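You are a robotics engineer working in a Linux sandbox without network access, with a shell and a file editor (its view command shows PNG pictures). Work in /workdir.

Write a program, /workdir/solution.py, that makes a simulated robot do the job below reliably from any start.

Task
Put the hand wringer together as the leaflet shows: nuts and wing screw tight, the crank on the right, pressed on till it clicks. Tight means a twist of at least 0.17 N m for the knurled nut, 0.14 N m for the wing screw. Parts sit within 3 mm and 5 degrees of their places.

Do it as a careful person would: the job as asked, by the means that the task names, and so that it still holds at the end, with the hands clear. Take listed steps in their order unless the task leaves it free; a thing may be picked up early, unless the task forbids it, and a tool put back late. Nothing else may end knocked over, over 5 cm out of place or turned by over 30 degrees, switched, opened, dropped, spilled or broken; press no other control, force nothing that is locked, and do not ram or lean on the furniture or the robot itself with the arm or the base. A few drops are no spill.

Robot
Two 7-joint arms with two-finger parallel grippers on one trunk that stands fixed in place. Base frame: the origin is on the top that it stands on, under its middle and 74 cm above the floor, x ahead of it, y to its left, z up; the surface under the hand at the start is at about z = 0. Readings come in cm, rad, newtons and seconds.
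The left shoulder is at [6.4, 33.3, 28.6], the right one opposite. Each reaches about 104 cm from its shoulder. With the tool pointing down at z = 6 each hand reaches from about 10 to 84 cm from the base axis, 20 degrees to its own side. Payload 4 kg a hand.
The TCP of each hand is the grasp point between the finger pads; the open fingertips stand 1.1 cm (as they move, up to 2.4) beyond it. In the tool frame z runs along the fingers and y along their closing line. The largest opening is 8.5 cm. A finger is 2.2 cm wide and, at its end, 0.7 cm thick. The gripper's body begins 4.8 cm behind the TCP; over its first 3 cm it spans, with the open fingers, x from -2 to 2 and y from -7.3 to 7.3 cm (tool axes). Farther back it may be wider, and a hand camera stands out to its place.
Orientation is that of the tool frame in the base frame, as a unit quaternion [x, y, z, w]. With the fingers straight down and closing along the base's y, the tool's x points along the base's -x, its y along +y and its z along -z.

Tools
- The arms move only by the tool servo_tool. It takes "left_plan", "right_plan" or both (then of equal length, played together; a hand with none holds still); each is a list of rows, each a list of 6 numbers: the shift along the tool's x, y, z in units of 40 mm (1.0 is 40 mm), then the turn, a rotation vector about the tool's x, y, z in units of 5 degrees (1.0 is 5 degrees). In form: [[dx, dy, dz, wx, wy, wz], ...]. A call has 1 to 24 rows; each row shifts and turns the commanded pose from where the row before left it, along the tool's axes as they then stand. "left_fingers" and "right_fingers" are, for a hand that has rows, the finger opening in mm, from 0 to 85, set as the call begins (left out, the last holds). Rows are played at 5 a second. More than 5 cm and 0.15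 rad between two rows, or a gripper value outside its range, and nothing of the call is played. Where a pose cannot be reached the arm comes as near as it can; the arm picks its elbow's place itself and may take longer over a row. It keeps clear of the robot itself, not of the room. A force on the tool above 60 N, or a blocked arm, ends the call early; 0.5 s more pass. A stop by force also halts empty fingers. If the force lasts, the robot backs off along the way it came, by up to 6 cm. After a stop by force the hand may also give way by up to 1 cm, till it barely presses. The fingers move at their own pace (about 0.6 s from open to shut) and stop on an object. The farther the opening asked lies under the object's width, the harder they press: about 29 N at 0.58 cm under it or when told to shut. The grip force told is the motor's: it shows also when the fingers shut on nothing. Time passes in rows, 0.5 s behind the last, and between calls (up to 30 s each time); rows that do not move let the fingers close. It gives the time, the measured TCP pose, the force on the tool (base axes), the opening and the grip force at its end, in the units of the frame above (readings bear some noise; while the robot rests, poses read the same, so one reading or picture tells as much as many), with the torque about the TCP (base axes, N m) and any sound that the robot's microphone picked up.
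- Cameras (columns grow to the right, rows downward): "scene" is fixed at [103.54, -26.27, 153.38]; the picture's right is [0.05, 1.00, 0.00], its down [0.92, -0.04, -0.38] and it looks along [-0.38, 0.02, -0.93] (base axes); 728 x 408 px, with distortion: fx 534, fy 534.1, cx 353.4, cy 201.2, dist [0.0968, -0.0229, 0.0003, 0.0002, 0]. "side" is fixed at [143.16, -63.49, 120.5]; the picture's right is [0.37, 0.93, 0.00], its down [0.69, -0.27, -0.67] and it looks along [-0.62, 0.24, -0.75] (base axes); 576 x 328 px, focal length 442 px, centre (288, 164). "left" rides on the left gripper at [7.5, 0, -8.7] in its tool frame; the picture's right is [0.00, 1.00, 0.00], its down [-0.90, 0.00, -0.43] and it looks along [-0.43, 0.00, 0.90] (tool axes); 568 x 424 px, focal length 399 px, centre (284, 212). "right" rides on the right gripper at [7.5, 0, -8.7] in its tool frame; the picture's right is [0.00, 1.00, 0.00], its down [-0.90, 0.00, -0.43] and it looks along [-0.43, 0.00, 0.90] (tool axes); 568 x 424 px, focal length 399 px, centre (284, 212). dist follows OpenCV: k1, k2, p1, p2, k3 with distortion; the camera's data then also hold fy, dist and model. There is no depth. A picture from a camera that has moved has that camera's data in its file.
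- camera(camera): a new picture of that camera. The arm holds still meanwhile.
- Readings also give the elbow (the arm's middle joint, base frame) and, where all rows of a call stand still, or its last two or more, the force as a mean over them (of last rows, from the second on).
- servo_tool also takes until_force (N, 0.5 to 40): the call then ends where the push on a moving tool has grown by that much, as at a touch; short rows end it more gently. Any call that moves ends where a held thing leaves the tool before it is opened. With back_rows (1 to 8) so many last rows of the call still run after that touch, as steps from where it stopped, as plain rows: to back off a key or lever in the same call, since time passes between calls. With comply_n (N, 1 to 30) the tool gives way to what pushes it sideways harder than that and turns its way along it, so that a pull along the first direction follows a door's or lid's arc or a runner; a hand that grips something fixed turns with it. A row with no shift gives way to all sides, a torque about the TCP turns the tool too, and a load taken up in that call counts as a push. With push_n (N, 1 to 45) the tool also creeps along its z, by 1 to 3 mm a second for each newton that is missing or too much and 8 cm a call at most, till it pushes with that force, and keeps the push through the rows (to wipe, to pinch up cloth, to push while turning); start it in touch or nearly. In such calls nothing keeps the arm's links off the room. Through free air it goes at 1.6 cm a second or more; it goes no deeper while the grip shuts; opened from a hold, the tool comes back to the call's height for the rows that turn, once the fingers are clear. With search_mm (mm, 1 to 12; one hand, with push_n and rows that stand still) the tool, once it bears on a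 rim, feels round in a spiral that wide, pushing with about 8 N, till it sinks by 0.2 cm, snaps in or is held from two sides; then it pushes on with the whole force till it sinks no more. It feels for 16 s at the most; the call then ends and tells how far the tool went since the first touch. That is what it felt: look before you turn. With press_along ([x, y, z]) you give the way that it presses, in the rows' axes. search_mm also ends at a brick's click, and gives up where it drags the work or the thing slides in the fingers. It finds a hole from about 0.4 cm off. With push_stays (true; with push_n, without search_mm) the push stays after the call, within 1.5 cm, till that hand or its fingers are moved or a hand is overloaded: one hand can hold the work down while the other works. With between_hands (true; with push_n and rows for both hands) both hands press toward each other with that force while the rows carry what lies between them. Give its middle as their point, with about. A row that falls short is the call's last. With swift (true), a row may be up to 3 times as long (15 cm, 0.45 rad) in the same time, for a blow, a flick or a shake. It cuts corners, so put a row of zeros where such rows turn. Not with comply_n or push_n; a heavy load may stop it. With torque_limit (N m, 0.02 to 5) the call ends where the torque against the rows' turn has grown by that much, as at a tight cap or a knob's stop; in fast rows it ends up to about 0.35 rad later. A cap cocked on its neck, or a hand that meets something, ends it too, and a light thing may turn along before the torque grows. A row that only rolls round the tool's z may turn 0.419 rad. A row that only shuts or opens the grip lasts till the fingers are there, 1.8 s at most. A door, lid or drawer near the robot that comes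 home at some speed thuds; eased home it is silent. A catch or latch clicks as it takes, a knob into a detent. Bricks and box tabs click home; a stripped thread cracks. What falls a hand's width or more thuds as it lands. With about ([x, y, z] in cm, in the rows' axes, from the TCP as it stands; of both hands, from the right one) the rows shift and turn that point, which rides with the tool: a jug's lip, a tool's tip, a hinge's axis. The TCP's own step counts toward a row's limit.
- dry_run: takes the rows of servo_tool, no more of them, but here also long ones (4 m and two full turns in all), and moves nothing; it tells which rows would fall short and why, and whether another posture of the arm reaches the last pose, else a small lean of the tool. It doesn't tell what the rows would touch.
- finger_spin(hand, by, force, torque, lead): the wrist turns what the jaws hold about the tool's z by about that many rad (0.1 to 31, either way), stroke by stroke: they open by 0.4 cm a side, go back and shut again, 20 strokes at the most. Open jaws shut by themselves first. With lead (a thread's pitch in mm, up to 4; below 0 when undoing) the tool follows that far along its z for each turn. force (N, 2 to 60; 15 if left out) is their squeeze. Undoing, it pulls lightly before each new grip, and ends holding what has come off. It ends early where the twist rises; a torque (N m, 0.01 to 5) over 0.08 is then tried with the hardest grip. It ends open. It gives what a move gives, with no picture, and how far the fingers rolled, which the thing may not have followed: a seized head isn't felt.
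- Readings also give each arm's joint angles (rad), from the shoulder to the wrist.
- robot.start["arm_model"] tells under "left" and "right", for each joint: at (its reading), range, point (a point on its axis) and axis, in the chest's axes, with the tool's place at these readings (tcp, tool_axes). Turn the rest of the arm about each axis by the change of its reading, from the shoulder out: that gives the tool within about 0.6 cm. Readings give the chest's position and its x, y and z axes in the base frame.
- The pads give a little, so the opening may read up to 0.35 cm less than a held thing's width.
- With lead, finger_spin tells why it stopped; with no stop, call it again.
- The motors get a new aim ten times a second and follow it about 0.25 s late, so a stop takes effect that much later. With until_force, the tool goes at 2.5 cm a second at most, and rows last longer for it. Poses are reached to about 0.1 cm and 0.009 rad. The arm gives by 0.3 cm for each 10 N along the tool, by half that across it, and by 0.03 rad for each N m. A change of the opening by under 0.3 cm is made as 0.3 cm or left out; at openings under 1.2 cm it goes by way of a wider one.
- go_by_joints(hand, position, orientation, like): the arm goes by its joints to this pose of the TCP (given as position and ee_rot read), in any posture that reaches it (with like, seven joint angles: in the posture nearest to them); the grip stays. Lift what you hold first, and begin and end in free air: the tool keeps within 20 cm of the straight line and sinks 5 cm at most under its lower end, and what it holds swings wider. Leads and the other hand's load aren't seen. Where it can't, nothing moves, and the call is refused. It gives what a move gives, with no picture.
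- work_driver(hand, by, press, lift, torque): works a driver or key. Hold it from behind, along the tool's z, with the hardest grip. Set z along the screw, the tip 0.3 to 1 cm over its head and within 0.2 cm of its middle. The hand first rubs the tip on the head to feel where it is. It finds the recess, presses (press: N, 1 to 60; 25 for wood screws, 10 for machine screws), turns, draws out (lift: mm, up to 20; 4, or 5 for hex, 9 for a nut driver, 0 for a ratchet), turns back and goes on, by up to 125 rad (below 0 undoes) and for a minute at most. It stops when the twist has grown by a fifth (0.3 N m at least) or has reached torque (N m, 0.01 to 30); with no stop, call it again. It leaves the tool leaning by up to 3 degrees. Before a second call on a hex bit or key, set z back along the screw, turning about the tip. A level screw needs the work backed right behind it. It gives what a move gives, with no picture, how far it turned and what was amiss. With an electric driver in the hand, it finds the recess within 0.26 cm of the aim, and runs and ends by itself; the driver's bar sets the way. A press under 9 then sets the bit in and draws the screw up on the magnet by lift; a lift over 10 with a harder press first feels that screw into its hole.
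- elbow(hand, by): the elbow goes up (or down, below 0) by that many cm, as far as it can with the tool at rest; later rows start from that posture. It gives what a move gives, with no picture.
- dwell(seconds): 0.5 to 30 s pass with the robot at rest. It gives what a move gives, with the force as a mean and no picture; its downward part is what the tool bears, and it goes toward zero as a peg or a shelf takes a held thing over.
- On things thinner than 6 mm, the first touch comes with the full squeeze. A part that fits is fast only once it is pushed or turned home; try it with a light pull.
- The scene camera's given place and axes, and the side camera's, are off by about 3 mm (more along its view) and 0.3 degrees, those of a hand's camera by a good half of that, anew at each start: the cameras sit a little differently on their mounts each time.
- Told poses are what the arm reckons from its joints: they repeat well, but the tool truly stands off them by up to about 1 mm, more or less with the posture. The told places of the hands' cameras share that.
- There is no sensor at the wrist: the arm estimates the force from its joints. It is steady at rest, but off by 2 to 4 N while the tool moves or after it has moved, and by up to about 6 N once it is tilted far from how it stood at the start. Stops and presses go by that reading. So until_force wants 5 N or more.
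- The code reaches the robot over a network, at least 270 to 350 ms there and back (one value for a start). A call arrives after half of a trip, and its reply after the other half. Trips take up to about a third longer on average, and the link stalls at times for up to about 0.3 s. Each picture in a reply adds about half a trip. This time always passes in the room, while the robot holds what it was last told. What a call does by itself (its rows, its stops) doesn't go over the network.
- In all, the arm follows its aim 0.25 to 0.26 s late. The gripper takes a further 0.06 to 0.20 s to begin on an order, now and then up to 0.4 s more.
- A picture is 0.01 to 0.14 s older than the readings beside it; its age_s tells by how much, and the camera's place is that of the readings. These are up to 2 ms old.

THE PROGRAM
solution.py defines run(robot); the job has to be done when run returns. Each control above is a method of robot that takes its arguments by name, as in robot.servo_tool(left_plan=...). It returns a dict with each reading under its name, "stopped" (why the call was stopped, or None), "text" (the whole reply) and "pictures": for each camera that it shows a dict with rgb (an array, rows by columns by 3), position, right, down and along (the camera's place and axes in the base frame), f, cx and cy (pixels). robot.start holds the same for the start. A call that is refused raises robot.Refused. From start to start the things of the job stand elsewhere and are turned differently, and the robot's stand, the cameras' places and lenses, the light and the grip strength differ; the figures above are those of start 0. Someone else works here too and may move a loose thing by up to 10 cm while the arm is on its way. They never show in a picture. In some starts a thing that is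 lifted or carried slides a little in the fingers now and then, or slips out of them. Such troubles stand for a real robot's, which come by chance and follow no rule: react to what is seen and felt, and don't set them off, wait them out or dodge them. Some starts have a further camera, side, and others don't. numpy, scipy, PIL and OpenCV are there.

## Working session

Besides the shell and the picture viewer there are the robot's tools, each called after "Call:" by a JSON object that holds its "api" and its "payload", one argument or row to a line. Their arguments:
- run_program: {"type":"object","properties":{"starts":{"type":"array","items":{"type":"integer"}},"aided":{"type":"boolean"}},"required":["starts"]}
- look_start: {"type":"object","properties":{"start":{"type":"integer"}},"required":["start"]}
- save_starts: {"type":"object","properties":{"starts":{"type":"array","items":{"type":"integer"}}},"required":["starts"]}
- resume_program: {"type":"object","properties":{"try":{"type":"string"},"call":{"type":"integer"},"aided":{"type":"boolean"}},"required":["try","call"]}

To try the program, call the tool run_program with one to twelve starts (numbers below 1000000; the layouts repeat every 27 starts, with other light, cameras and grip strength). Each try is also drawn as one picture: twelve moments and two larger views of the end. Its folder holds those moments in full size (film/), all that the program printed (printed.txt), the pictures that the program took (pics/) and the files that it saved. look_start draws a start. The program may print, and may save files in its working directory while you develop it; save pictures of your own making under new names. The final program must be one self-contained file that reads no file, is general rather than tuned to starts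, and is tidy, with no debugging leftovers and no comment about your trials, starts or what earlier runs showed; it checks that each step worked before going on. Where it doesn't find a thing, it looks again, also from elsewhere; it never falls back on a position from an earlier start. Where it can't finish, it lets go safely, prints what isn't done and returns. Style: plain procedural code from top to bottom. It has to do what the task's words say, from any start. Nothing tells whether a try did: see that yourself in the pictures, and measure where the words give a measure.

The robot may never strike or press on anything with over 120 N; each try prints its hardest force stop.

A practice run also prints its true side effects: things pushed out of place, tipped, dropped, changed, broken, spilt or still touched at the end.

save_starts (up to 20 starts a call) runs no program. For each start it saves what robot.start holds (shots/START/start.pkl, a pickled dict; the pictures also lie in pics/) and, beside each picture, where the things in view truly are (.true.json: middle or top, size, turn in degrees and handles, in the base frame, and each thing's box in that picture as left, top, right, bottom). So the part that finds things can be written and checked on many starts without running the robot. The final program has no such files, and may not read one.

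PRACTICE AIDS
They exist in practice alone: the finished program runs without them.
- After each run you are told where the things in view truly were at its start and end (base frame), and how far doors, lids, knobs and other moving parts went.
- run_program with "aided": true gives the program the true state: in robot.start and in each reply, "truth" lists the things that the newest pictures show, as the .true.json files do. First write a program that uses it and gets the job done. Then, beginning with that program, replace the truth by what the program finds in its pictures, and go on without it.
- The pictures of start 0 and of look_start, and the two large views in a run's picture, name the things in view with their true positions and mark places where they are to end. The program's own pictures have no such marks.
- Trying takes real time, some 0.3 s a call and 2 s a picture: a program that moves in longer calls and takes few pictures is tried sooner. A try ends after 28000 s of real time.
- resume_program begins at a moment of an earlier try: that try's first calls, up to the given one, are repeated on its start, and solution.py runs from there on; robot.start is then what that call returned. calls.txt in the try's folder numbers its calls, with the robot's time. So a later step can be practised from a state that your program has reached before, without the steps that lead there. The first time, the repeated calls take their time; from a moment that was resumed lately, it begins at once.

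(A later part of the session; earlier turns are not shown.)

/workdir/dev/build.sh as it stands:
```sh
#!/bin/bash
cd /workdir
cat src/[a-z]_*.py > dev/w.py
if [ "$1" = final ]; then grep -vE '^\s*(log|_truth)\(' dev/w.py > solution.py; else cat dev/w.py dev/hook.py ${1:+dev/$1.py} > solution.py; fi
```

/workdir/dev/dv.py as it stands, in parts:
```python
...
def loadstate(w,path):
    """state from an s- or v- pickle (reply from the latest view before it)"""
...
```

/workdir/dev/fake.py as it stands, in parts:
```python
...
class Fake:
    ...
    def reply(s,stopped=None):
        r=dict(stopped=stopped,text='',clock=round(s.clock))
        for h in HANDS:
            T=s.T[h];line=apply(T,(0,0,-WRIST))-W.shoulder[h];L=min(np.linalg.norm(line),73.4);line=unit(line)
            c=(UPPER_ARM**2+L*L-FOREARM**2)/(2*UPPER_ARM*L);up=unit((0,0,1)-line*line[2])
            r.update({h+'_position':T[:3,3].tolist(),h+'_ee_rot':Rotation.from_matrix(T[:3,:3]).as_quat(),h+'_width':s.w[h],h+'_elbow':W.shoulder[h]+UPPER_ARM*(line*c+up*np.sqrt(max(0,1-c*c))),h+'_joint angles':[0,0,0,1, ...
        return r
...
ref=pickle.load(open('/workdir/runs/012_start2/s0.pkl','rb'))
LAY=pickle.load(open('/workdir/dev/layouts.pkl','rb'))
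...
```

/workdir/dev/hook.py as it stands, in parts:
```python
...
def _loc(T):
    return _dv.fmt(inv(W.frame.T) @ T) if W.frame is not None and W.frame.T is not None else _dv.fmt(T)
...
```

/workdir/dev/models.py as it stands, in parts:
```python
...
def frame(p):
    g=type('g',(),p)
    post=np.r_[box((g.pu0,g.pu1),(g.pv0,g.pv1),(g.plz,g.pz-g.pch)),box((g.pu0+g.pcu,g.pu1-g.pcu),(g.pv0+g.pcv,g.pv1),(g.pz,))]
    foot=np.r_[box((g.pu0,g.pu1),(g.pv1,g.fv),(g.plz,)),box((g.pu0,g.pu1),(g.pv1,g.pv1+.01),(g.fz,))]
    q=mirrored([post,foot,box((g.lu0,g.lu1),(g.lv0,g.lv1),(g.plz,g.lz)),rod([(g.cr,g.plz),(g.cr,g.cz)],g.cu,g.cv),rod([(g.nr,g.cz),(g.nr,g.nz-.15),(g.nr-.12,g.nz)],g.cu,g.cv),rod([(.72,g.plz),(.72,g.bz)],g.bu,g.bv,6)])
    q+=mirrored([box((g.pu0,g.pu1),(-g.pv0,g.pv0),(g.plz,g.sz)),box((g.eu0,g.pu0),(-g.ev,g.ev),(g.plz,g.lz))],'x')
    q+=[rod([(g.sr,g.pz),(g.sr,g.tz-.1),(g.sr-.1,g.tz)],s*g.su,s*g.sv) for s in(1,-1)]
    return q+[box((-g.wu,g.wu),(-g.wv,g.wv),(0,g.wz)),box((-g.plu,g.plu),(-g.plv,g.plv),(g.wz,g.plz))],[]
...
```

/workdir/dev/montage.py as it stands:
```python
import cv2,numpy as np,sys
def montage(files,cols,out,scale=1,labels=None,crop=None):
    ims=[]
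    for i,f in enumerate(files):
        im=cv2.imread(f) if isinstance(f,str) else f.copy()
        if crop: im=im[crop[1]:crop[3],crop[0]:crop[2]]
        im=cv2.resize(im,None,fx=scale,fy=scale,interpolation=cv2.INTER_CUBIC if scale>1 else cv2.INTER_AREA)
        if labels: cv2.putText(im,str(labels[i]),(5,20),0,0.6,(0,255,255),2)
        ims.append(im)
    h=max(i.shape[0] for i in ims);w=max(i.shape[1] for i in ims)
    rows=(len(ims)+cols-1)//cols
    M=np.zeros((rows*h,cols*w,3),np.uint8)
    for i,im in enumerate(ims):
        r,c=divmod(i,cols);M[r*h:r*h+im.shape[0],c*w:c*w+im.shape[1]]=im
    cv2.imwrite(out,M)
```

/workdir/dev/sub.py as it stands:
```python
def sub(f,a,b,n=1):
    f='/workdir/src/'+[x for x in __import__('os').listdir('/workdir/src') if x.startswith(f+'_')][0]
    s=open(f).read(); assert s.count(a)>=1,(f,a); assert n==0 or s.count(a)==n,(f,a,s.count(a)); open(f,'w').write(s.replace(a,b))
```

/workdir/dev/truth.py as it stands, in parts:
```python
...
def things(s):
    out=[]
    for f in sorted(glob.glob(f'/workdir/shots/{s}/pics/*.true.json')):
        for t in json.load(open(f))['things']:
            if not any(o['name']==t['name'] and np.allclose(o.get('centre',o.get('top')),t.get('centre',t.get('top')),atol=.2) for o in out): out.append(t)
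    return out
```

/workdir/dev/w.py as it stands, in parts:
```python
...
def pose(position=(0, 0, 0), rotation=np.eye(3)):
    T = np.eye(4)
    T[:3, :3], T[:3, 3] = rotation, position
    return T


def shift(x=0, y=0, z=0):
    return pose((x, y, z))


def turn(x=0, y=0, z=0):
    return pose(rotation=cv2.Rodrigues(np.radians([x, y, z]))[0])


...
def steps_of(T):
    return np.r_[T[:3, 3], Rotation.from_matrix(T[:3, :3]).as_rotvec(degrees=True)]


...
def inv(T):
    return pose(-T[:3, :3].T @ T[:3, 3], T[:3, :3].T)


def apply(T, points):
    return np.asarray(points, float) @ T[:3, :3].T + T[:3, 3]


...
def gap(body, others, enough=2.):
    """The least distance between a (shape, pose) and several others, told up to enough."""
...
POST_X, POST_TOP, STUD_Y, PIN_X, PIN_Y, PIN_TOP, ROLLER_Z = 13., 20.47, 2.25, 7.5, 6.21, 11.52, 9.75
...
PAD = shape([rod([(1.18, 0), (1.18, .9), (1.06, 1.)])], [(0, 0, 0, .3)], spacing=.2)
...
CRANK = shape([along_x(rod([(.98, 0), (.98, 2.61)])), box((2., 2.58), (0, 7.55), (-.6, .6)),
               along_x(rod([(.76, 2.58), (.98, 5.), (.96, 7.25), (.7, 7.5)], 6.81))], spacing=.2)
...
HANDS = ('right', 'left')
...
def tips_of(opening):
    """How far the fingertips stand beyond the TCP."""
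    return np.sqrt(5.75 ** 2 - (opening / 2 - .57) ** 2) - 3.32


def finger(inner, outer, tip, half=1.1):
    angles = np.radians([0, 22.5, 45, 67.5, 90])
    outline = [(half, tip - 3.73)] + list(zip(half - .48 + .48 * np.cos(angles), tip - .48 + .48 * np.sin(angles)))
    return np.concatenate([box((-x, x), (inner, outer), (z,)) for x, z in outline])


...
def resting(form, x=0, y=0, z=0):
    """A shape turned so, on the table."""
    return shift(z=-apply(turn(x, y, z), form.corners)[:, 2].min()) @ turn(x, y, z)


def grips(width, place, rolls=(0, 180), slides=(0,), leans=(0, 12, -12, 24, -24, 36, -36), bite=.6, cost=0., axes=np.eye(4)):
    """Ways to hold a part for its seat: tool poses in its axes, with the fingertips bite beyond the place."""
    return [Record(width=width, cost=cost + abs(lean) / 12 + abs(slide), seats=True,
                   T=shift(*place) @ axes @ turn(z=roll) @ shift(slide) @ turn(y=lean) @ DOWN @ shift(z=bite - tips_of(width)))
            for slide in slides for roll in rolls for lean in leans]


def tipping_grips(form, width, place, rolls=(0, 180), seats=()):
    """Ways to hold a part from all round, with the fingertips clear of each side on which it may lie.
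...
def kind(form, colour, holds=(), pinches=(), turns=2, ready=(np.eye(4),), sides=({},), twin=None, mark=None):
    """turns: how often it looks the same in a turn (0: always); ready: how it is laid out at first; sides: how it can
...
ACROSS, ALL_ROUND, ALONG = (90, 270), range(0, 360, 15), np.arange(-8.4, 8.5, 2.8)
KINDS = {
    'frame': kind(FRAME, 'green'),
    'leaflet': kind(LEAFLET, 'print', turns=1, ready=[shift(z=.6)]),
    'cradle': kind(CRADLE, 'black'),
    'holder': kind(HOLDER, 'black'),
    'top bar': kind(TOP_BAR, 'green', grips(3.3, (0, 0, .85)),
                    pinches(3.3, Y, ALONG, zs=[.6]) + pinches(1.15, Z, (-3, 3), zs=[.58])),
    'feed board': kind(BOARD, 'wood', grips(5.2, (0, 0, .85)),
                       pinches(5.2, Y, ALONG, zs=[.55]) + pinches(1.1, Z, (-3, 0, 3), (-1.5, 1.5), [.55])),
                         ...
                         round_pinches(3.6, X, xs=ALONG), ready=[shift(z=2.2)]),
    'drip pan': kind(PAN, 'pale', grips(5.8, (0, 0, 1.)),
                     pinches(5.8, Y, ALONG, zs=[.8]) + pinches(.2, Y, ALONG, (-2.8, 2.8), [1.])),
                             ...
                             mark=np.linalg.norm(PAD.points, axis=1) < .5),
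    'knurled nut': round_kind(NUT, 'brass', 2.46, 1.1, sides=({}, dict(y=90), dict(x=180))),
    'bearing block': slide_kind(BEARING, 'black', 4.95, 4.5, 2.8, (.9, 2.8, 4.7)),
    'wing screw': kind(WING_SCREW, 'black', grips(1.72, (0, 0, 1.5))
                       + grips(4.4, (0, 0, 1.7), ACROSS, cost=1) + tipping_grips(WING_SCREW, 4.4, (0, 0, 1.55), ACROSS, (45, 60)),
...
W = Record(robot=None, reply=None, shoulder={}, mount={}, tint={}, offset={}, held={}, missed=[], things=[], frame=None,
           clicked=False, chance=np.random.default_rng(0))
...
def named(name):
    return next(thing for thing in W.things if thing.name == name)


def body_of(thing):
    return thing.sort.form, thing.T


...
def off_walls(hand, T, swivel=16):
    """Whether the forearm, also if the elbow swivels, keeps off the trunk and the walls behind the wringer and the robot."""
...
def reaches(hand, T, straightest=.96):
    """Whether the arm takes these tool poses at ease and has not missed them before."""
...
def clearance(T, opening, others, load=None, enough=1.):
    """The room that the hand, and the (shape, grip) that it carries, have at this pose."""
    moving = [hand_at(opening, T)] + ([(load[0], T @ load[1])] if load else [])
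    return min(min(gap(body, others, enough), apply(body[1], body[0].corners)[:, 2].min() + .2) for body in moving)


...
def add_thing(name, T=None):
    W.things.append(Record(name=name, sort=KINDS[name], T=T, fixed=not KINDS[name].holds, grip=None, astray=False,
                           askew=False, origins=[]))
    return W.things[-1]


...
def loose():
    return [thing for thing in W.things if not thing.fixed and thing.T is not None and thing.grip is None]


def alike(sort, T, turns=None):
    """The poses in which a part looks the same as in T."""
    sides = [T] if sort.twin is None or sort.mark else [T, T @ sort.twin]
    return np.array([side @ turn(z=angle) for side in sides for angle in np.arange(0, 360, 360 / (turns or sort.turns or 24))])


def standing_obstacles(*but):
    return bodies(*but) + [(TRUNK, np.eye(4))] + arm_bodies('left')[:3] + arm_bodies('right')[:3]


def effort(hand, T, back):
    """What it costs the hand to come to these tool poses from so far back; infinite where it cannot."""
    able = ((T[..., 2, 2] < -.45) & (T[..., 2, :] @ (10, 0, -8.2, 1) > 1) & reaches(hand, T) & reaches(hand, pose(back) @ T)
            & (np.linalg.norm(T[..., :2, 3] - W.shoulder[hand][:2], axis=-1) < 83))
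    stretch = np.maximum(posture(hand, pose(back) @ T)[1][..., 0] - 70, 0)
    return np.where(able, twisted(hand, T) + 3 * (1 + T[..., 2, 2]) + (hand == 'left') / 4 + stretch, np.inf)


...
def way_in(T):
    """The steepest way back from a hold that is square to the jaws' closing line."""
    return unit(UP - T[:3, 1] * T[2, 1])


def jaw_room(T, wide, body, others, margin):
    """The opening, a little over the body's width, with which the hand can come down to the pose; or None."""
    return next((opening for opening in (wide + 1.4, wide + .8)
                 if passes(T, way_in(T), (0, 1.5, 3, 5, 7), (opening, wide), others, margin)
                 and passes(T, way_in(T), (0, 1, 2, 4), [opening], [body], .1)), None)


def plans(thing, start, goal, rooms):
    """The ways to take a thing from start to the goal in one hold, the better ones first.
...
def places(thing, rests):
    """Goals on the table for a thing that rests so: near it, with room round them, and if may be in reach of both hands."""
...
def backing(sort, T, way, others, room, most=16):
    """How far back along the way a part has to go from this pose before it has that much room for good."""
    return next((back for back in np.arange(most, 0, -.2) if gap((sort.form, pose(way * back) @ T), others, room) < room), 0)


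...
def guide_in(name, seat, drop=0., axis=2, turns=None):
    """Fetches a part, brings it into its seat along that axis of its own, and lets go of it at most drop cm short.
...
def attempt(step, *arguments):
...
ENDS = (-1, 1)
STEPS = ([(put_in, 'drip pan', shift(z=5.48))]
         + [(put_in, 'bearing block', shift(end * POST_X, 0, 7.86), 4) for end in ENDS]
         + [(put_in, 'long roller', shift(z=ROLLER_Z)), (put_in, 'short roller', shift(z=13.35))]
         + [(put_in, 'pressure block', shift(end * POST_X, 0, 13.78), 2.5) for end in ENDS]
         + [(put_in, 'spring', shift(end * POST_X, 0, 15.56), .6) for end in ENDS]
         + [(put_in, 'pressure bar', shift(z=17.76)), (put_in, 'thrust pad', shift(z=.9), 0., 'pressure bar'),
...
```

View /workdir/v/a.png

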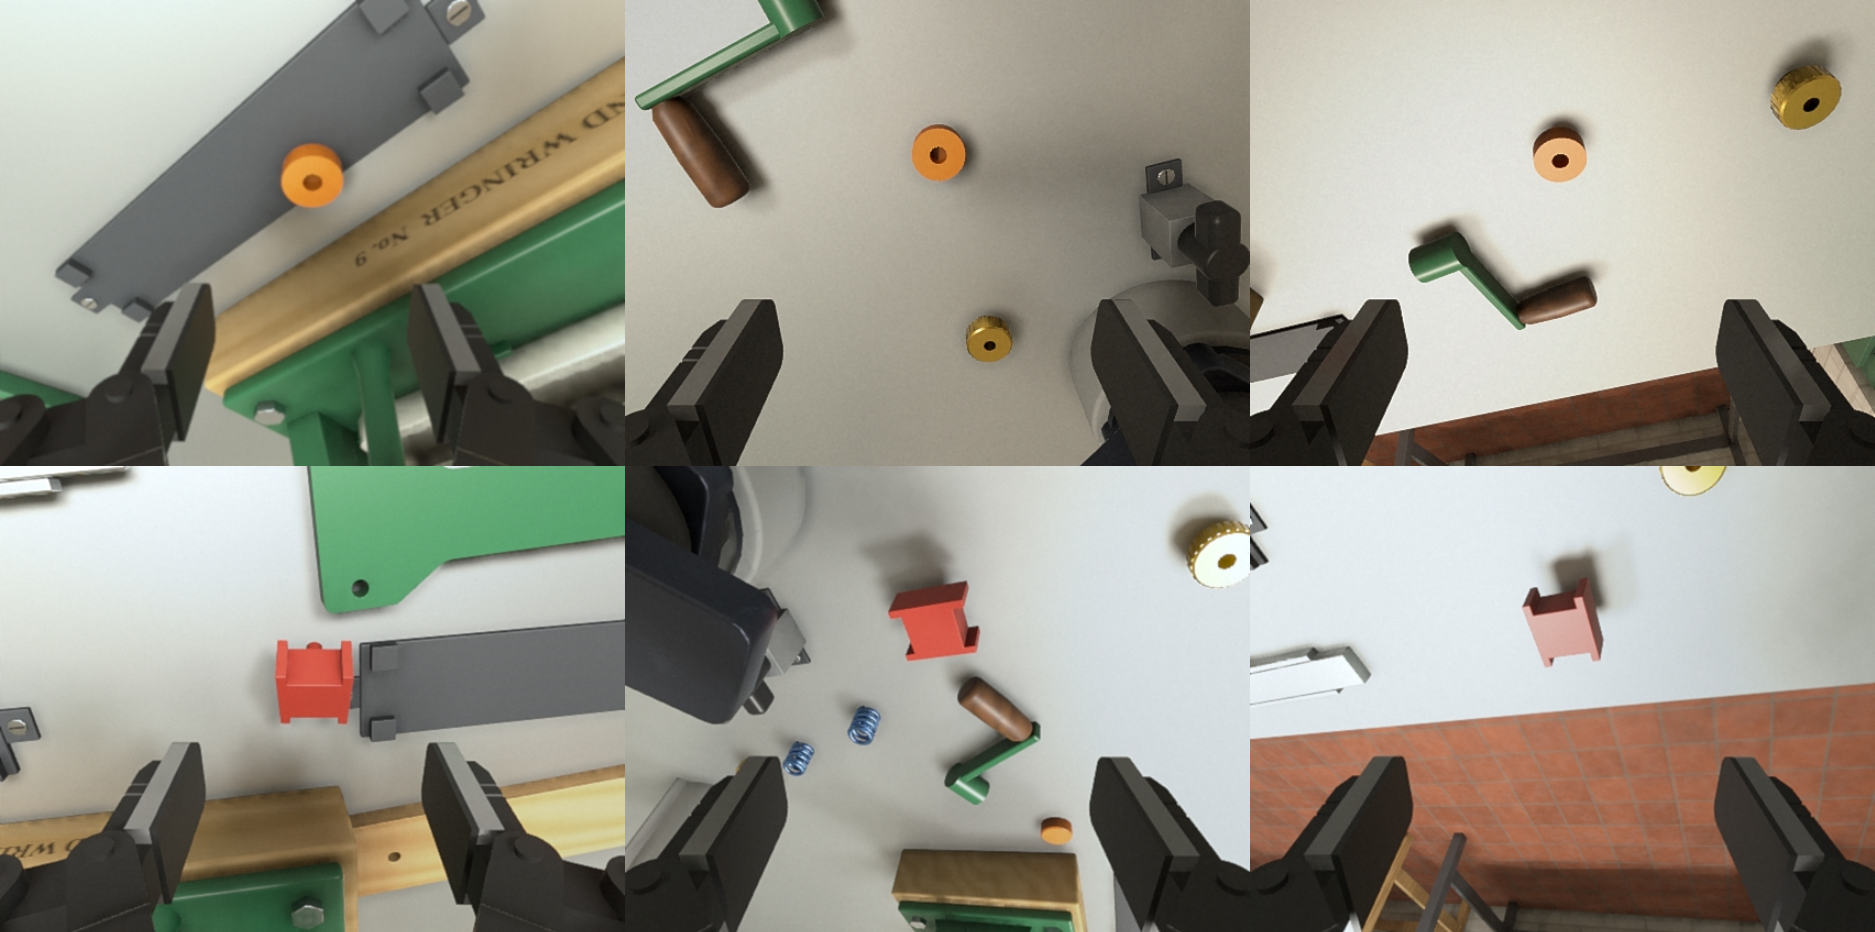

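```bash
cd /workdir/dev; cat fake.py
```

```text
"""kinematic stand-in: checks plans on the layouts. usage: fake.py start... (V=1 for log)"""
from dv import *
import w,truth,traceback,collections
from w import *
V=os.environ.get('V')
w.log=(lambda *a:print(*a)) if V else (lambda *a:notes.append(a) if a[0] in('relay','MISHAP','note') else 0)
w._loc=lambda T:fmt(inv(W.frame.T)@T)
WIDTH={}
class Fake:
    Refused=ValueError
    def __init__(s):
        s.T={h:from_polar(h,PARKED[h]) for h in HANDS};s.w={h:8.53 for h in HANDS};s.clock=0;s.pics=0
    def reply(s,stopped=None):
        r=dict(stopped=stopped,text='',clock=round(s.clock))
        for h in HANDS:
            T=s.T[h];line=apply(T,(0,0,-WRIST))-W.shoulder[h];L=min(np.linalg.norm(line),73.4);line=unit(line)
            c=(UPPER_ARM**2+L*L-FOREARM**2)/(2*UPPER_ARM*L);up=unit((0,0,1)-line*line[2])
            r.update({h+'_position':T[:3,3].tolist(),h+'_ee_rot':Rotation.from_matrix(T[:3,:3]).as_quat(),h+'_width':s.w[h],h+'_elbow':W.shoulder[h]+UPPER_ARM*(line*c+up*np.sqrt(max(0,1-c*c))),h+'_joint angles':[0,0,0,1,0,1,0],h+'_ft_force':[0,0,0],h+'_moment':[0,0,0]})
        return r
    def servo_tool(s,**a):
        h='left' if 'left_plan' in a else 'right';rows=a[h+'_plan'];assert 0<len(rows)<=24
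        for r in rows:
            r=np.array(r)*(4,4,4,5,5,5)
            assert np.linalg.norm(r[:3])<=5 and (np.linalg.norm(r[3:])<=8.59 or np.linalg.norm(r[3:5])<.01 and abs(r[5])<24),r
            s.T[h]=s.T[h]@twist(r)
        if h+'_fingers' in a:
            f=a[h+'_fingers']/10;s.w[h]=(f+.7 if f else .58) if f<s.w[h] and len(rows)==3 and not np.abs(rows).max()>1e-6 else f
        s.clock+=len(rows)*.2+1
        return {**s.reply('torque' if 'torque_limit' in a else None),'text':'heard: snap' if 'push_n' in a else ''}
    def elbow(s,**a): return s.reply()
    def finger_spin(s,**a):
        s.w[a['hand']]+=1.2;return {**s.reply(),'text':'rose to the torque'}
    def dry_run(s,**a):
        h='left' if 'left_plan' in a else 'right';T=s.T[h];ok=True
        for r in a[h+'_plan']:
            T=T@twist(np.array(r)*(4,4,4,5,5,5));L=np.linalg.norm(apply(T,(0,0,-WRIST))-W.shoulder[h]);ok&=25<L<73.2
        return dict(text='' if ok else 'fall short')
def picture(c):
    W.robot.pics+=1
    return Record(camera=c,T=tool(c)@CAMERA if c in HANDS else None,offset=np.eye(4),bodies=[])
w.picture=w.on_frame=picture
w.check_round=lambda *a:True
w.fit=lambda form,T,*a,**k:T
w.support=lambda *a,**k:(1.,1.)
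def _sits(thing,seat,*a):
    thing.T=seat;return True
w.sits=_sits
w._truth=lambda *a:0
exec(open('/workdir/dev/fake_more.py').read()) if os.path.exists('/workdir/dev/fake_more.py') else 0
ref=pickle.load(open('/workdir/runs/012_start2/s0.pkl','rb'))
LAY=pickle.load(open('/workdir/dev/layouts.pkl','rb'))
for st in map(int,sys.argv[1:]):
    notes=[];t0=time.time()
    for k in ('shoulder','mount','model','lens'): setattr(W,k,ref[k])
    W.missed=[];W.things=[];W.held={h:None for h in HANDS}
    for name,T in LAY[st]: add_thing(name,T.copy())
    W.frame=W.things[0];W.robot=Fake();W.reply=W.robot.reply()
    try:
        for i,step in enumerate(STEPS):
            w.log('=====',i,step[1:2]);attempt(*step)
        res='ok'
    except Exception as e:
        res=f'step {i} '+(repr(e) if isinstance(e,Stuck) else repr(e)[:90]+str(traceback.extract_tb(e.__traceback__)[-1][1:3]))
    print(st,res,f'sim {W.robot.clock:.0f} pics {W.robot.pics} cpu {time.time()-t0:.0f}',[' '.join(map(str,n[:2])).replace('relay ','r:')[:30] for n in notes],flush=True)
```

```bash
cd /workdir/dev; cat > t_tmp2.py <<'E'
from dv import *; import w; from w import *
def goal_for(name,seat,drop=0.):
    sort,way=KINDS[name],seat[:3,2]
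    built=[body_of(t) for t in W.things if t.fixed]
    entry=backing(sort,seat,way,built,.3)+.6
    hover=max(entry,backing(sort,seat,way,built,.9)+.3,(PIN_TOP+1-seat[2,3])*way[2])
    return Record(poses=alike(sort,seat,None),way=way,hover=hover,drop=drop,seat=True)
run='/workdir/runs/036_start59'
loadstate(w,run+f'/s10.pkl'); W.missed=[]
th=named('thrust pad'); g=goal_for('thrust pad',W.frame.T@shift(z=18.66))
th.T=W.frame.T@shift(35,-3)@resting(PAD,x=180)
L1=[p for p in places(th,th.sort.rests[:1]) if any(plans(th,p.poses[0],g,{}))]
print([w._loc(p.poses[0]) for p in L1])
for p in places(th,th.sort.rests[1:]):
    a=any(any(plans(th,p.poses[0],one,{})) for one in L1); b=next(plans(th,th.T,p,{}),None)
    if a or b: print(w._loc(p.poses[0]),a,b and (b.hand,w._loc(th.T@b.hold.T)))
for h in th.sort.holds:
    if not h.seats and abs(h.T[0,1])<.01 and h.T[1,1]>0:
        T=h.T; tips=apply(T,finger(0,0,tips_of(h.width)))
        print(round(np.degrees(np.arctan2(T[0,2],-T[2,2]))),apply(T,(0,0,tips_of(h.width))).round(2),tips.min(0),tips.max(0))
E
python3 t_tmp2.py
```

```text
['[ 41. -12.  -0.] [0. 0. 0.]', '[ 41. -21.  -0.] [0. 0. 0.]', '[ 26. -21.  -0.] [0. 0. 0.]', '[ 17. -21.  -0.] [0. 0. 0.]']
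[35.35 -0.35  1.17] [-135.   90.    0.] True None
[35.5  -0.    1.17] [-180.   90.    0.] True None
[35.35  0.35  1.17] [135.  90.   0.] True None
[35.    0.5   1.17] [90. 90.  0.] True None
[34.65  0.35  1.17] [45. 90.  0.] True None
[ 40.5  -12.     1.17] [-0. 90.  0.] True None
[ 41.35 -12.35   1.17] [-135.   90.    0.] True None
[ 41.5  -12.     1.17] [-180.   90.    0.] True None
[ 41.35 -11.65   1.17] [135.  90.   0.] True None
[ 41.   -11.5    1.17] [90. 90.  0.] True None
[ 40.65 -11.65   1.17] [45. 90.  0.] True None
[ 40.5  -21.     1.17] [-0. 90.  0.] True ('right', '[35.64 -4.11  2.45] [180.  45. -60.]')
[ 40.65 -21.35   1.17] [-45.  90.   0.] True ('right', '[35.64 -4.11  2.45] [180.  45. -60.]')
[ 41.   -21.5    1.17] [-90.  90.   0.] True None
[ 41.35 -21.35   1.17] [-135.   90.    0.] True None
[ 41.5  -21.     1.17] [-180.   90.    0.] True None
[ 41.35 -20.65   1.17] [135.  90.   0.] True None
[ 41.   -20.5    1.17] [90. 90.  0.] True None
[ 40.65 -20.65   1.17] [45. 90.  0.] True None
[22.5  -6.    1.17] [-0. 90.  0.] True None
[22.65 -6.35  1.17] [-45.  90.   0.] True None
[23.   -6.5   1.17] [-90.  90.   0.] False ('left', '[33.89 -2.36  2.45] [-180.   45.  150.]')
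[23.35 -5.65  1.17] [135.  90.   0.] True None
[23.   -5.5   1.17] [90. 90.  0.] True None
[22.65 -5.65  1.17] [45. 90.  0.] True None
[ 25.5  -21.     1.17] [-0. 90.  0.] True ('right', '[35.64 -4.11  2.45] [180.  45. -60.]')
[ 25.65 -21.35   1.17] [-45.  90.   0.] True None
[ 26.   -21.5    1.17] [-90.  90.   0.] True None
[ 26.35 -21.35   1.17] [-135.   90.    0.] True None
[ 26.5  -21.     1.17] [-180.   90.    0.] True ('right', '[35.33 -4.24  2.45] [180.  45. -75.]')
[ 26.35 -20.65   1.17] [135.  90.   0.] True None
[ 26.   -20.5    1.17] [90. 90.  0.] True None
[ 25.65 -20.65   1.17] [45. 90.  0.] True None
[ 16.5  -21.     1.17] [-0. 90.  0.] True ('right', '[35.64 -4.11  2.45] [180.  45. -60.]')
[ 16.65 -21.35   1.17] [-45.  90.   0.] True ('left', '[33.89 -2.36  2.45] [-180.   45.  150.]')
[ 17.   -21.5    1.17] [-90.  90.   0.] True ('left', '[33.89 -2.36  2.45] [-180.   45.  150.]')
[ 17.35 -21.35   1.17] [-135.   90.    0.] True None
[ 17.5  -21.     1.17] [-180.   90.    0.] True ('right', '[35.33 -4.24  2.45] [180.  45. -75.]')
[ 17.35 -20.65   1.17] [135.  90.   0.] True None
[ 17.   -20.5    1.17] [90. 90.  0.] True None
[ 16.65 -20.65   1.17] [45. 90.  0.] True ('left', '[33.89 -2.36  2.45] [-180.   45.  150.]')
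-180 [-0.    0.    0.82] [-1.1  -0.   -2.91] [1.1  0.   0.82]
-165 [-0.16  0.    0.65] [-1.11 -0.   -3.24] [1.87 0.   0.82]
-150 [-0.22  0.    0.45] [-0.99 -0.   -3.33] [2.6  0.   0.82]
-135 [-0.41  0.    0.24] [-0.99 -0.   -3.17] [3.   0.   0.82]
-120 [-0.52  0.    0.05] [-0.89 -0.   -2.77] [3.26 0.   0.82]
-105 [-0.58  0.    0.66] [-0.75 -0.   -1.37] [3.31 0.   1.61]
-90 [-0.6  0.   0.5] [-0.6 -0.  -0.6] [3.13 0.   1.6 ]
-75 [-0.58  0.    0.34] [-0.75 -0.   -0.61] [3.31 0.   2.37]
-60 [-0.52  0.    0.95] [-0.89 -0.    0.18] [3.26 0.   3.77]
-45 [-0.41  0.    0.76] [-0.99 -0.    0.18] [3.   0.   4.17]
-30 [-0.22  0.    0.55] [-0.99 -0.    0.18] [2.6  0.   4.33]
-15 [-0.16  0.    0.35] [-1.11 -0.    0.18] [1.87 0.   4.24]
0 [0.   0.   0.18] [-1.1  -0.    0.18] [1.1  0.   3.91]
15 [0.16 0.   0.35] [-1.87 -0.    0.18] [1.11 0.   4.24]
30 [0.22 0.   0.55] [-2.6  -0.    0.18] [0.99 0.   4.33]
45 [0.41 0.   0.76] [-3.   -0.    0.18] [0.99 0.   4.17]
60 [0.52 0.   0.95] [-3.26 -0.    0.18] [0.89 0.   3.77]
75 [0.58 0.   0.34] [-3.31 -0.   -0.61] [0.75 0.   2.37]
90 [0.6 0.  0.5] [-3.13 -0.   -0.6 ] [0.6 0.  1.6]
105 [0.58 0.   0.66] [-3.31 -0.   -1.37] [0.75 0.   1.61]
120 [0.52 0.   0.05] [-3.26 -0.   -2.77] [0.89 0.   0.82]
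135 [0.41 0.   0.24] [-3.   -0.   -3.17] [0.99 0.   0.82]
150 [0.22 0.   0.45] [-2.6  -0.   -3.33] [0.99 0.   0.82]
165 [0.16 0.   0.65] [-1.87 -0.   -3.24] [1.11 0.   0.82]/workdir/dev/t_tmp2.py:16: UserWarning: Gimbal lock detected. Setting third angle to zero since it is not possible to uniquely determine all angles.
  if a or b: print(w._loc(p.poses[0]),a,b and (b.hand,w._loc(th.T@b.hold.T)))
```

```bash
cd /workdir/dev; python3 - <<'E'
from sub import sub
sub('f', """    goals, rooms = [goal], {}
    for rests in (thing.sort.rests[:1], thing.sort.rests[1:]):
        useful = (place for place in places(thing, rests) if any(any(plans(thing, place.poses[0], one, {})) for one in goals))
        layer = []
        for place in itertools.islice(useful, 10):
            layer.append(place)
            yield from plans(thing, thing.T, place, rooms)
        goals = layer or goals
""", """    upright, rooms = [], {}
    for place in places(thing, thing.sort.rests[:1]):
        if any(plans(thing, place.poses[0], goal, {})):
            upright.append(place)
            yield from plans(thing, thing.T, place, rooms)
    for place in places(thing, thing.sort.rests[1:]):
        plan = next(plans(thing, thing.T, place, rooms), None)
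        if plan and any(any(plans(thing, place.poses[0], one, {})) for one in upright or [goal]):
            yield plan
""")
E
./build.sh x_a
cat > tumble.py <<'E'
"""stand-in stress test: a part lies anyhow near the frame. usage: tumble.py seed count [step...]"""
import sys
ARGS=sys.argv[1:];sys.argv=sys.argv[:1]
exec(open('/workdir/dev/fake.py').read())
w.log=(lambda *a:print(*a)) if V else (lambda *a:notes.append(a) if a[0] in('relay','MISHAP','none','rescue','plan') else 0)
def _find(thing,views): thing.astray=False
w.find_again=_find
SEATS=[('drip pan',shift(z=5.48))]+[(s[1],s[2]) for s in STEPS[1:10]]+[('thrust pad',shift(z=18.66)),('top bar',shift(z=POST_TOP))]+[('knurled nut',shift(e*POST_X,e*STUD_Y,POST_TOP+1.18)) for e in ENDS]+[('wing screw',shift(z=POST_TOP+2.03))]+[('feed board',shift(0,e*PIN_Y,10.14)) for e in ENDS]+[('crank',None)]
steps=[int(a) for a in ARGS[2:]] or [2,6,8,10,13,14,17]
for seed in range(int(ARGS[0]),int(ARGS[0])+int(ARGS[1])):
    rng=np.random.default_rng(seed);st=int(rng.integers(27));i=steps[seed%len(steps)];notes=[];t0=time.time()
    for k in ('shoulder','mount','model','lens'): setattr(W,k,ref[k])
    W.missed=[];W.things=[];W.held={h:None for h in HANDS}
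    for name,T in LAY[st]: add_thing(name,T.copy())
    W.frame=W.things[0];W.robot=Fake();W.reply=W.robot.reply()
    for name,seat in SEATS[:i]:
        t=next(t for t in loose() if t.name==name);t.T=W.frame.T@seat;t.fixed=True
    th=next(t for t in loose() if t.name==SEATS[i][0])
    rests=[*th.sort.rests[1:],*th.sort.rests[1:],th.sort.rests[0],resting(th.sort.form,x=180)] if not th.sort.long or os.environ.get('U') else th.sort.rests
    if th.name=='crank': rests=[*th.sort.ready]
    k=int(rng.integers(len(rests)))
    while 1:
        x,y,yaw=rng.uniform(-32,42),rng.uniform(-25,19),rng.uniform(0,360)
        th.T=W.frame.T@shift(x,y)@turn(z=yaw)@rests[k]
        if gap(body_of(th),standing_obstacles(th))>.1 and apply(inv(W.frame.T)@th.T,th.sort.form.corners)[:,1].min()>-28: break
    where=f'{x:.0f},{y:.0f} {steps_of(rests[k])[3:].round().astype(int).tolist()} gap{gap(body_of(th),standing_obstacles(th),9):.1f}'
    class Enough(Exception): pass
    _log=w.log
    def counting(*a):
        _log(*a)
        if len(notes)>24 or time.time()-t0>100: raise Enough()
    w.log=counting
    try: attempt(*STEPS[i]);res='ok'
    except Exception as e: res='FAIL '+(repr(e) if isinstance(e,(Stuck,Enough)) else repr(e)[:90]+str(traceback.extract_tb(e.__traceback__)[-1][1:3]))
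    w.log=_log
    print(seed,th.name,where,res,''.join({'relay':'r','MISHAP':'M','none':'n','rescue':'x','plan':'p'}[n[0]] for n in notes),f'{time.time()-t0:.0f}s',flush=True)
E
export OMP_NUM_THREADS=1 OPENBLAS_NUM_THREADS=1; (timeout 400 python3 tumble.py 0 70 > /tmp/o0 2>&1 & timeout 400 python3 tumble.py 70 70 > /tmp/o1 2>&1; wait); cat /tmp/o0 /tmp/o1 | grep -c " ok "; cat /tmp/o0 /tmp/o1 | grep -vE " ok (p|rp|rrp|nxp|nxrp|nxrrp) "
```

```text
74
0 bearing block 28,15 [180, 0, 0] gap4.3 ok rrrrrp 8s
/workdir/dev/w.py:1576: UserWarning: Gimbal lock detected. Setting third angle to zero since it is not possible to uniquely determine all angles.
  log('  put down', _loc(target), short)
3 thrust pad -14,10 [0, 90, 0] gap0.8 ok nnxrrp 38s
11 knurled nut -21,16 [0, 90, 0] gap1.6 FAIL Enough() nMnMnMnMnMnMnMnMnM 101s
20 crank -27,-23 [0, 0, 0] gap5.2 FAIL Enough() nxnxnxnxnxMnxnxnxnxnxMnxn 51s
/workdir/dev/w.py:1576: UserWarning: Gimbal lock detected. Setting third angle to zero since it is not possible to uniquely determine all angles.
  log('  put down', _loc(target), short)
83 crank -29,3 [0, 0, 0] gap7.6 FAIL Enough() nxnxnxnxnxMnxnxnxnxnxMnxn 54s
84 bearing block 35,8 [180, 0, 0] gap2.1 ok rrrp 14s
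90 crank 31,-7 [0, 0, 0] gap4.6 FAIL Enough() nxnxnxnxnxMnxnxnxnxnxMnxn 53s
98 bearing block 31,-22 [180, 0, 0] gap5.1 ok rrrp 6s
111 crank 25,-20 [0, 0, 0] gap4.9 FAIL Enough() nxnxnxnxnxMnxnxnxnxnxMnxn 48s
```

```bash
cd /workdir/dev; python3 - <<'E'
from sub import sub
sub('b', """    'crank': kind(CRANK, 'green', [hold for y in (3., 3.8) for hold in grips(
        .58, (2.29, y, 0), leans=(0, 14, -14, 22, -22), bite=.35, cost=y / 3, axes=turn(x=180) @ turn(z=90))],""",
"""    'crank': kind(CRANK, 'green', [hold for y in (3., 3.8) for side in (180, 0) for hold in grips(
        .58, (2.29, y, 0), leans=(0, 14, -14, 22, -22), bite=.35, cost=y / 3, axes=turn(x=side) @ turn(z=90))],""")
sub('b', """1, [resting(CRANK), resting(CRANK, x=180)], (dict(x=180),)),""", """1, [resting(CRANK), resting(CRANK, x=180)], (dict(x=180), {})),""")
sub('h', """def guide_in(name, seat, drop=0., axis=2, turns=None):
    \"\"\"Fetches a part, brings it into its seat along that axis of its own, and lets go of it at most drop cm short.

    Returns the part and the cameras that have it in view.\"\"\"
    sort, way = KINDS[name], seat[:3, axis]
""", """def guide_in(name, seats, drop=0., axis=2):
    \"\"\"Fetches a part, brings it to one of these poses along that axis of its own, and lets go of it at most drop cm short.

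    Returns the part and the cameras that have it in view.\"\"\"
    sort, seat, way = KINDS[name], seats[0], seats[0][:3, axis]
""")
sub('h', "Record(poses=alike(sort, seat, turns), way=way", "Record(poses=np.array(seats), way=way")
sub('h', "thing, cameras = guide_in(name, seat, drop)", "thing, cameras = guide_in(name, alike(KINDS[name], seat), drop)")
sub('h', "guide_in('knurled nut', shift(z=.67) @ seat)", "guide_in('knurled nut', alike(KINDS['knurled nut'], shift(z=.67) @ seat))")
sub('h', "guide_in('wing screw', shift(z=.7) @ seat, 1.5, turns=24)", "guide_in('wing screw', alike(KINDS['wing screw'], shift(z=.7) @ seat, 24), 1.5)")
sub('h', """        thing, cameras = guide_in('feed board', shift(z=PIN_TOP - 10.14) @ seat @ turn(x=-side * 21) @ shift(z=-.4))
""", """        leaning = shift(z=PIN_TOP - 10.14) @ seat @ turn(x=-side * 21) @ shift(z=-.4)
        thing, cameras = guide_in('feed board', alike(KINDS['feed board'], leaning))
""")
sub('h', '''"""The crank comes swung a little to the front, where the hand has room for it."""''', '''"""The crank comes swung a little toward the hand, which so has room for it."""''')
sub('h', "guide_in('crank', pose(.4 * way) @ seat @ turn(x=-16), axis=0)", "guide_in('crank', [pose(.4 * way) @ seat @ turn(x=swing) for swing in (-16, 16)], axis=0)")
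E
./build.sh x_a; export OMP_NUM_THREADS=1 OPENBLAS_NUM_THREADS=1 PYTHONWARNINGS=ignore; (timeout 200 python3 tumble.py 0 16 17 > /tmp/o0 2>&1 & V=1 timeout 60 python3 tumble.py 11 1 > /tmp/o1 2>&1; wait); cat /tmp/o0; head -5 /tmp/o1
```

```text
0 crank 28,15 [180, 0, 0] gap0.7 ok nxp 7s
1 crank 24,-1 [180, 0, 0] gap4.3 ok p 2s
2 crank -10,11 [0, 0, 0] gap1.7 FAIL Enough() nxnxnxnxnxMnxnxnxnxnxMn 105s
```

```bash
cd /workdir/dev; cat > t_tmp2.py <<'E'
import sys
sys.argv=['x','0','0']
exec(open('/workdir/dev/tumble.py').read())
for k in ('shoulder','mount','model','lens'): setattr(W,k,ref[k])
W.missed=[];W.things=[];W.held={h:None for h in HANDS}
for name,T in LAY[3]: add_thing(name,T.copy())
W.frame=W.things[0];W.robot=Fake();W.reply=W.robot.reply()
for name,seat in SEATS[:17]:
    t=next(t for t in loose() if t.name==name);t.T=W.frame.T@seat;t.fixed=True
th=named('crank');seat=W.frame.T@shift(15.4,0,ROLLER_Z)@turn(x=-90);way=seat[:3,0];o=standing_obstacles(th)
for swing in (-16,16,25,35):
  for h in th.sort.holds:
    T=seat@turn(x=swing)@h.T
    if T[2,2]<-.45:
        print(swing,round(h.cost,1),w._loc(T),[float(np.round(effort(hd,T,3*way),1)) for hd in HANDS],round(clearance(T,1.4,o),2),[bool(reaches(hd,T)) for hd in HANDS],[bool(off_walls(hd,T)) for hd in HANDS])
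E
PYTHONWARNINGS=ignore python3 t_tmp2.py | head -50
```

```text
-16 2.2 [17.69 -2.62  7.9 ] [180. -60.  90.] [inf, inf] 0.41 [False, True] [True, True]
-16 2.8 [17.69 -2.46  8.14] [-180.  -52.   90.] [inf, 1.7] 0.1 [False, True] [True, True]
-16 2.2 [17.69 -2.62  7.9 ] [180.  60. -90.] [1.5, 2.4] 0.41 [True, True] [True, True]
-16 2.8 [17.69 -2.46  8.14] [180.  52. -90.] [1.2, 2.1] 0.1 [True, True] [True, True]
-16 2.4 [17.69 -2.84  7.13] [180. -60.  90.] [inf, inf] 0.59 [False, True] [True, True]
-16 3.1 [17.69 -2.68  7.37] [-180.  -52.   90.] [inf, 1.7] 0.24 [False, True] [True, True]
-16 2.4 [17.69 -2.84  7.13] [180.  60. -90.] [1.5, 2.4] 0.59 [True, True] [True, True]
-16 3.1 [17.69 -2.68  7.37] [180.  52. -90.] [1.2, 2.1] 0.24 [True, True] [True, True]
16 2.2 [17.69  2.62  7.9 ] [180.  60.  90.] [inf, inf] -4.61 [False, False] [False, True]
16 2.8 [17.69  2.46  8.14] [180.  52.  90.] [inf, 1.7] -4.43 [False, True] [True, True]
16 2.2 [17.69  2.62  7.9 ] [-180.  -60.  -90.] [inf, inf] -4.61 [False, False] [False, True]
16 2.8 [17.69  2.46  8.14] [-180.  -52.  -90.] [inf, 2.1] -4.43 [False, True] [True, True]
16 2.4 [17.69  2.84  7.13] [180.  60.  90.] [inf, inf] -4.41 [False, False] [False, True]
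16 3.1 [17.69  2.68  7.37] [180.  52.  90.] [inf, 1.7] -4.52 [False, True] [True, True]
16 2.4 [17.69  2.84  7.13] [-180.  -60.  -90.] [inf, inf] -4.41 [False, False] [False, True]
16 3.1 [17.69  2.68  7.37] [-180.  -52.  -90.] [inf, 2.1] -4.52 [False, True] [True, True]
25 2.2 [17.69  2.88  8.34] [180.  51.  90.] [inf, 1.6] -4.35 [False, True] [True, True]
25 2.8 [17.69  2.68  8.55] [180.  43.  90.] [inf, 1.3] -4.0 [False, True] [True, True]
25 2.2 [17.69  2.88  8.34] [-180.  -51.  -90.] [inf, 2.1] -4.35 [False, True] [True, True]
25 2.8 [17.69  2.68  8.55] [-180.  -43.  -90.] [inf, 1.8] -4.0 [False, True] [True, True]
25 2.4 [17.69  3.22  7.61] [180.  51.  90.] [inf, 1.6] -4.39 [False, True] [False, True]
25 3.1 [17.69  3.02  7.82] [180.  43.  90.] [inf, 1.3] -4.38 [False, True] [True, True]
25 2.4 [17.69  3.22  7.61] [-180.  -51.  -90.] [inf, 2.1] -4.39 [False, True] [False, True]
25 3.1 [17.69  3.02  7.82] [-180.  -43.  -90.] [inf, 1.8] -4.38 [False, True] [True, True]
35 1.0 [17.69  3.42  8.48] [180.  55.  90.] [inf, 1.8] -4.43 [False, True] [False, True]
35 2.2 [17.69  3.08  8.86] [180.  41.  90.] [inf, 1.3] -3.54 [False, True] [True, True]
35 2.8 [17.69  2.85  9.03] [180.  33.  90.] [inf, 1.0] -0.3 [False, True] [True, True]
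35 1.0 [17.69  3.42  8.48] [-180.  -55.  -90.] [inf, 2.2] -4.43 [False, True] [False, True]
35 2.2 [17.69  3.08  8.86] [-180.  -41.  -90.] [inf, 1.7] -3.54 [False, True] [True, True]
35 2.8 [17.69  2.85  9.03] [-180.  -33.  -90.] [inf, 1.4] -0.3 [False, True] [True, True]
35 1.3 [17.69  3.88  7.83] [180.  55.  90.] [inf, inf] -4.43 [False, False] [False, True]
35 2.4 [17.69  3.54  8.2 ] [180.  41.  90.] [inf, 1.3] -3.91 [False, True] [True, True]
35 3.1 [17.69  3.31  8.38] [180.  33.  90.] [inf, 1.0] -0.9 [False, True] [True, True]
35 1.3 [17.69  3.88  7.83] [-180.  -55.  -90.] [inf, inf] -4.43 [False, False] [False, True]
35 2.4 [17.69  3.54  8.2 ] [-180.  -41.  -90.] [inf, 1.7] -3.91 [False, True] [True, True]
35 3.1 [17.69  3.31  8.38] [-180.  -33.  -90.] [inf, 1.5] -0.9 [False, True] [True, True]
```

```bash
cd /workdir/dev; python3 - <<'E'
from sub import sub
sub('b', """[hold for y in (3., 3.8) for side in (180, 0) for hold in grips(
        .58, (2.29, y, 0), leans=(0, 14, -14, 22, -22), bite=.35, cost=y / 3, axes=turn(x=side) @ turn(z=90))],""",
"""[hold for y in (3., 3.8) for hold in grips(
        .58, (2.29, y, 0), leans=(0, 14, -14, 22, -22), bite=.35, cost=y / 3, axes=turn(x=180) @ turn(z=90))]
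        + [hold for y in (2.2, 4.6) for hold in tipping_grips(CRANK, .58, (2.29, y, 0), ACROSS)],""")
sub('b', """1, [resting(CRANK), resting(CRANK, x=180)], (dict(x=180), {})),""", """1, [resting(CRANK), resting(CRANK, x=180)],
        (dict(x=180), dict(x=120), dict(x=-120))),""")
sub('h', """def guide_in(name, seats, drop=0., axis=2):
    \"\"\"Fetches a part, brings it to one of these poses along that axis of its own, and lets go of it at most drop cm short.

    Returns the part and the cameras that have it in view.\"\"\"
    sort, seat, way = KINDS[name], seats[0], seats[0][:3, axis]
""", """def guide_in(name, seat, drop=0., axis=2, turns=None):
    \"\"\"Fetches a part, brings it into its seat along that axis of its own, and lets go of it at most drop cm short.

    Returns the part and the cameras that have it in view.\"\"\"
    sort, way = KINDS[name], seat[:3, axis]
""")
sub('h', "Record(poses=np.array(seats), way=way", "Record(poses=alike(sort, seat, turns), way=way")
sub('h', "thing, cameras = guide_in(name, alike(KINDS[name], seat), drop)", "thing, cameras = guide_in(name, seat, drop)")
sub('h', "guide_in('knurled nut', alike(KINDS['knurled nut'], shift(z=.67) @ seat))", "guide_in('knurled nut', shift(z=.67) @ seat)")
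sub('h', "guide_in('wing screw', alike(KINDS['wing screw'], shift(z=.7) @ seat, 24), 1.5)", "guide_in('wing screw', shift(z=.7) @ seat, 1.5, turns=24)")
sub('h', """        leaning = shift(z=PIN_TOP - 10.14) @ seat @ turn(x=-side * 21) @ shift(z=-.4)
        thing, cameras = guide_in('feed board', alike(KINDS['feed board'], leaning))
""", """        thing, cameras = guide_in('feed board', shift(z=PIN_TOP - 10.14) @ seat @ turn(x=-side * 21) @ shift(z=-.4))
""")
sub('h', '''"""The crank comes swung a little toward the hand, which so has room for it."""''', '''"""The crank comes swung a little to the front, where the hand has room for it."""''')
sub('h', "guide_in('crank', [pose(.4 * way) @ seat @ turn(x=swing) for swing in (-16, 16)], axis=0)", "guide_in('crank', pose(.4 * way) @ seat @ turn(x=-16), axis=0)")
E
./build.sh x_a; diff <(grep -vE '^\s*(log|_truth)\(' w.py) final_v1.py | grep -c '^[<>]'; export OMP_NUM_THREADS=1 OPENBLAS_NUM_THREADS=1 PYTHONWARNINGS=ignore; (timeout 150 python3 tumble.py 0 16 17 > /tmp/o0 2>&1 & V=1 timeout 100 python3 tumble.py 2 1 17 > /tmp/o1 2>&1; wait); cat /tmp/o0; head -12 /tmp/o1 | cut -c1-150
```

```text
36
0 crank 28,15 [180, 0, 0] gap0.7 ok nxp 7s
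1 crank 24,-1 [180, 0, 0] gap4.3 ok p 2s
2 crank -10,11 [0, 0, 0] gap1.7 FAIL Enough() nxnxnxnxnxMnxnxnxnxnxMnxn 93s
```

```bash
cd /workdir/dev; cat > t_tmp2.py <<'E'
import sys
sys.argv=['x','0','0']
exec(open('/workdir/dev/tumble.py').read())
for k in ('shoulder','mount','model','lens'): setattr(W,k,ref[k])
W.missed=[];W.things=[];W.held={h:None for h in HANDS}
for name,T in LAY[3]: add_thing(name,T.copy())
W.frame=W.things[0];W.robot=Fake();W.reply=W.robot.reply()
for name,seat in SEATS[:17]:
    t=next(t for t in loose() if t.name==name);t.T=W.frame.T@seat;t.fixed=True
th=named('crank');o=standing_obstacles(th)
th.T=W.frame.T@shift(30,-10)@resting(CRANK)
for h in th.sort.holds:
    if not h.seats and -.55<h.T[2,2]<-.45 and h.T[0,1]>0:
        T=th.T@h.T
        print(w._loc(T),jaw_room(T,.58,body_of(th),o,.3),[round(clearance(pose(way_in(T)*b)@T,1.4,[body_of(th)]),2) for b in (0,1,2,4)],T[2,:]@(10,0,-8.2,1))
        for r in th.sort.rests[1:]:
            E=W.frame.T@shift(30,-10)@r@h.T
            if E[2,2]<-.45: print('     ->',w._loc(E),clearance(E,1.4,o),E[2,:]@(10,0,-8.2,1))
E
PYTHONWARNINGS=ignore python3 t_tmp2.py | head -50
```

```text
[32.29 -9.38  2.16] [180. -60.  90.] None [np.float64(-0.73), np.float64(0.14), np.float64(0.6), 1.0] 14.924672602867105
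     -> [32.29 -9.28  5.73] [180.  60.  90.] 1.0 1.1747216591354235
[32.29 -6.22  2.16] [180.  60.  90.] None [np.float64(-2.2), np.float64(-1.2), np.float64(-0.2), 1.0] -2.395835472821668
     -> [ 32.29 -12.92   3.65] [180. -60.  90.] 1.0 16.4081085117037
[32.29 -6.98  2.16] [180. -60.  90.] None [np.float64(-0.38), np.float64(0.41), np.float64(0.6), 1.0] 14.924672602867105
     -> [ 32.29 -10.48   3.66] [180.  60.  90.] -0.7037393099472287 -0.9037393099472286
[32.29 -3.82  2.16] [180.  60.  90.] None [np.float64(-2.2), np.float64(-1.2), np.float64(-0.2), 1.0] -2.395835472821668
     -> [ 32.29 -14.12   5.73] [180. -60.  90.] 1.0 18.48656948078635
```

```bash
cd /workdir/dev; python3 - <<'E'
from sub import sub
sub('b', "dict(x=120), dict(x=-120)", "dict(x=105), dict(x=-105)")
E
./build.sh x_a; sed -i 's/-.55<h.T\[2,2\]<-.45/-.75<h.T[2,2]<-.65/' t_tmp2.py; export OMP_NUM_THREADS=1 OPENBLAS_NUM_THREADS=1 PYTHONWARNINGS=ignore; python3 t_tmp2.py;  (timeout 120 python3 tumble.py 0 8 17 > /tmp/o0 2>&1 & timeout 120 python3 tumble.py 8 8 17 > /tmp/o1 2>&1; wait); cat /tmp/o0 /tmp/o1
```

```text
[32.29 -9.09  2.47] [180. -45.  90.] None [np.float64(-0.34), np.float64(0.34), np.float64(0.6), 1.0] 15.341784360484143
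     -> [32.29 -8.79  6.28] [-180.   60.   90.] 1.0 1.7210920135902974
[32.29 -6.51  2.47] [180.  45.  90.] 1.98 [np.float64(0.23), np.float64(0.41), np.float64(0.61), 1.0] 1.1996487367531932
     -> [ 32.29 -12.35   3.95] [180. -60.  90.] 1.0 16.713718847922422
[32.29 -6.69  2.47] [180. -45.  90.] 1.98 [np.float64(0.3), np.float64(0.41), np.float64(0.6), 1.0] 15.341784360484143
     -> [32.29 -9.41  3.96] [-180.   60.   90.] -0.39712996950346574 -0.5971299695034658
[32.29 -4.11  2.47] [180.  45.  90.] None [np.float64(-0.21), np.float64(0.41), np.float64(0.61), 1.0] 1.1996487367531932
     -> [ 32.29 -12.97   6.27] [180. -60.  90.] 1.0 19.031940831016186
0 crank 28,15 [180, 0, 0] gap0.7 ok nxp 7s
1 crank 24,-1 [180, 0, 0] gap4.3 ok p 2s
2 crank -10,11 [0, 0, 0] gap1.7 FAIL Enough() nxnxnxnxnxMnxnxnxnxnxMnxn 97s
8 crank 41,-11 [0, 0, 0] gap9.0 FAIL Enough() nxnxnxnxnxMnxnxnxnxnxMnxn 96s
9 crank 21,15 [180, 0, 0] gap0.7 ok rp 3s
10 crank -17,11 [180, 0, 0] gap0.5 ok p 4s
```

```bash
cd /workdir/dev; cat >> t_tmp2.py <<'E'
seat=W.frame.T@shift(15.4,0,ROLLER_Z)@turn(x=-106)
g=Record(poses=alike(th.sort,seat),way=seat[:3,0],hover=3.,drop=0,seat=True)
n=a=b=0
for p in places(th,th.sort.rests[1:]):
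    n+=1;pl=next(plans(th,th.T,p,{}),None);u=any(plans(th,p.poses[0],g,{}))
    if pl or u: print(w._loc(p.poses[0]),pl and pl.hand,u)
print(n)
E
PYTHONWARNINGS=ignore python3 t_tmp2.py | tail -n +9 | head -30
```

```text
[ 40.03 -21.27   7.55] [-105.    0.  135.] right False
96
```

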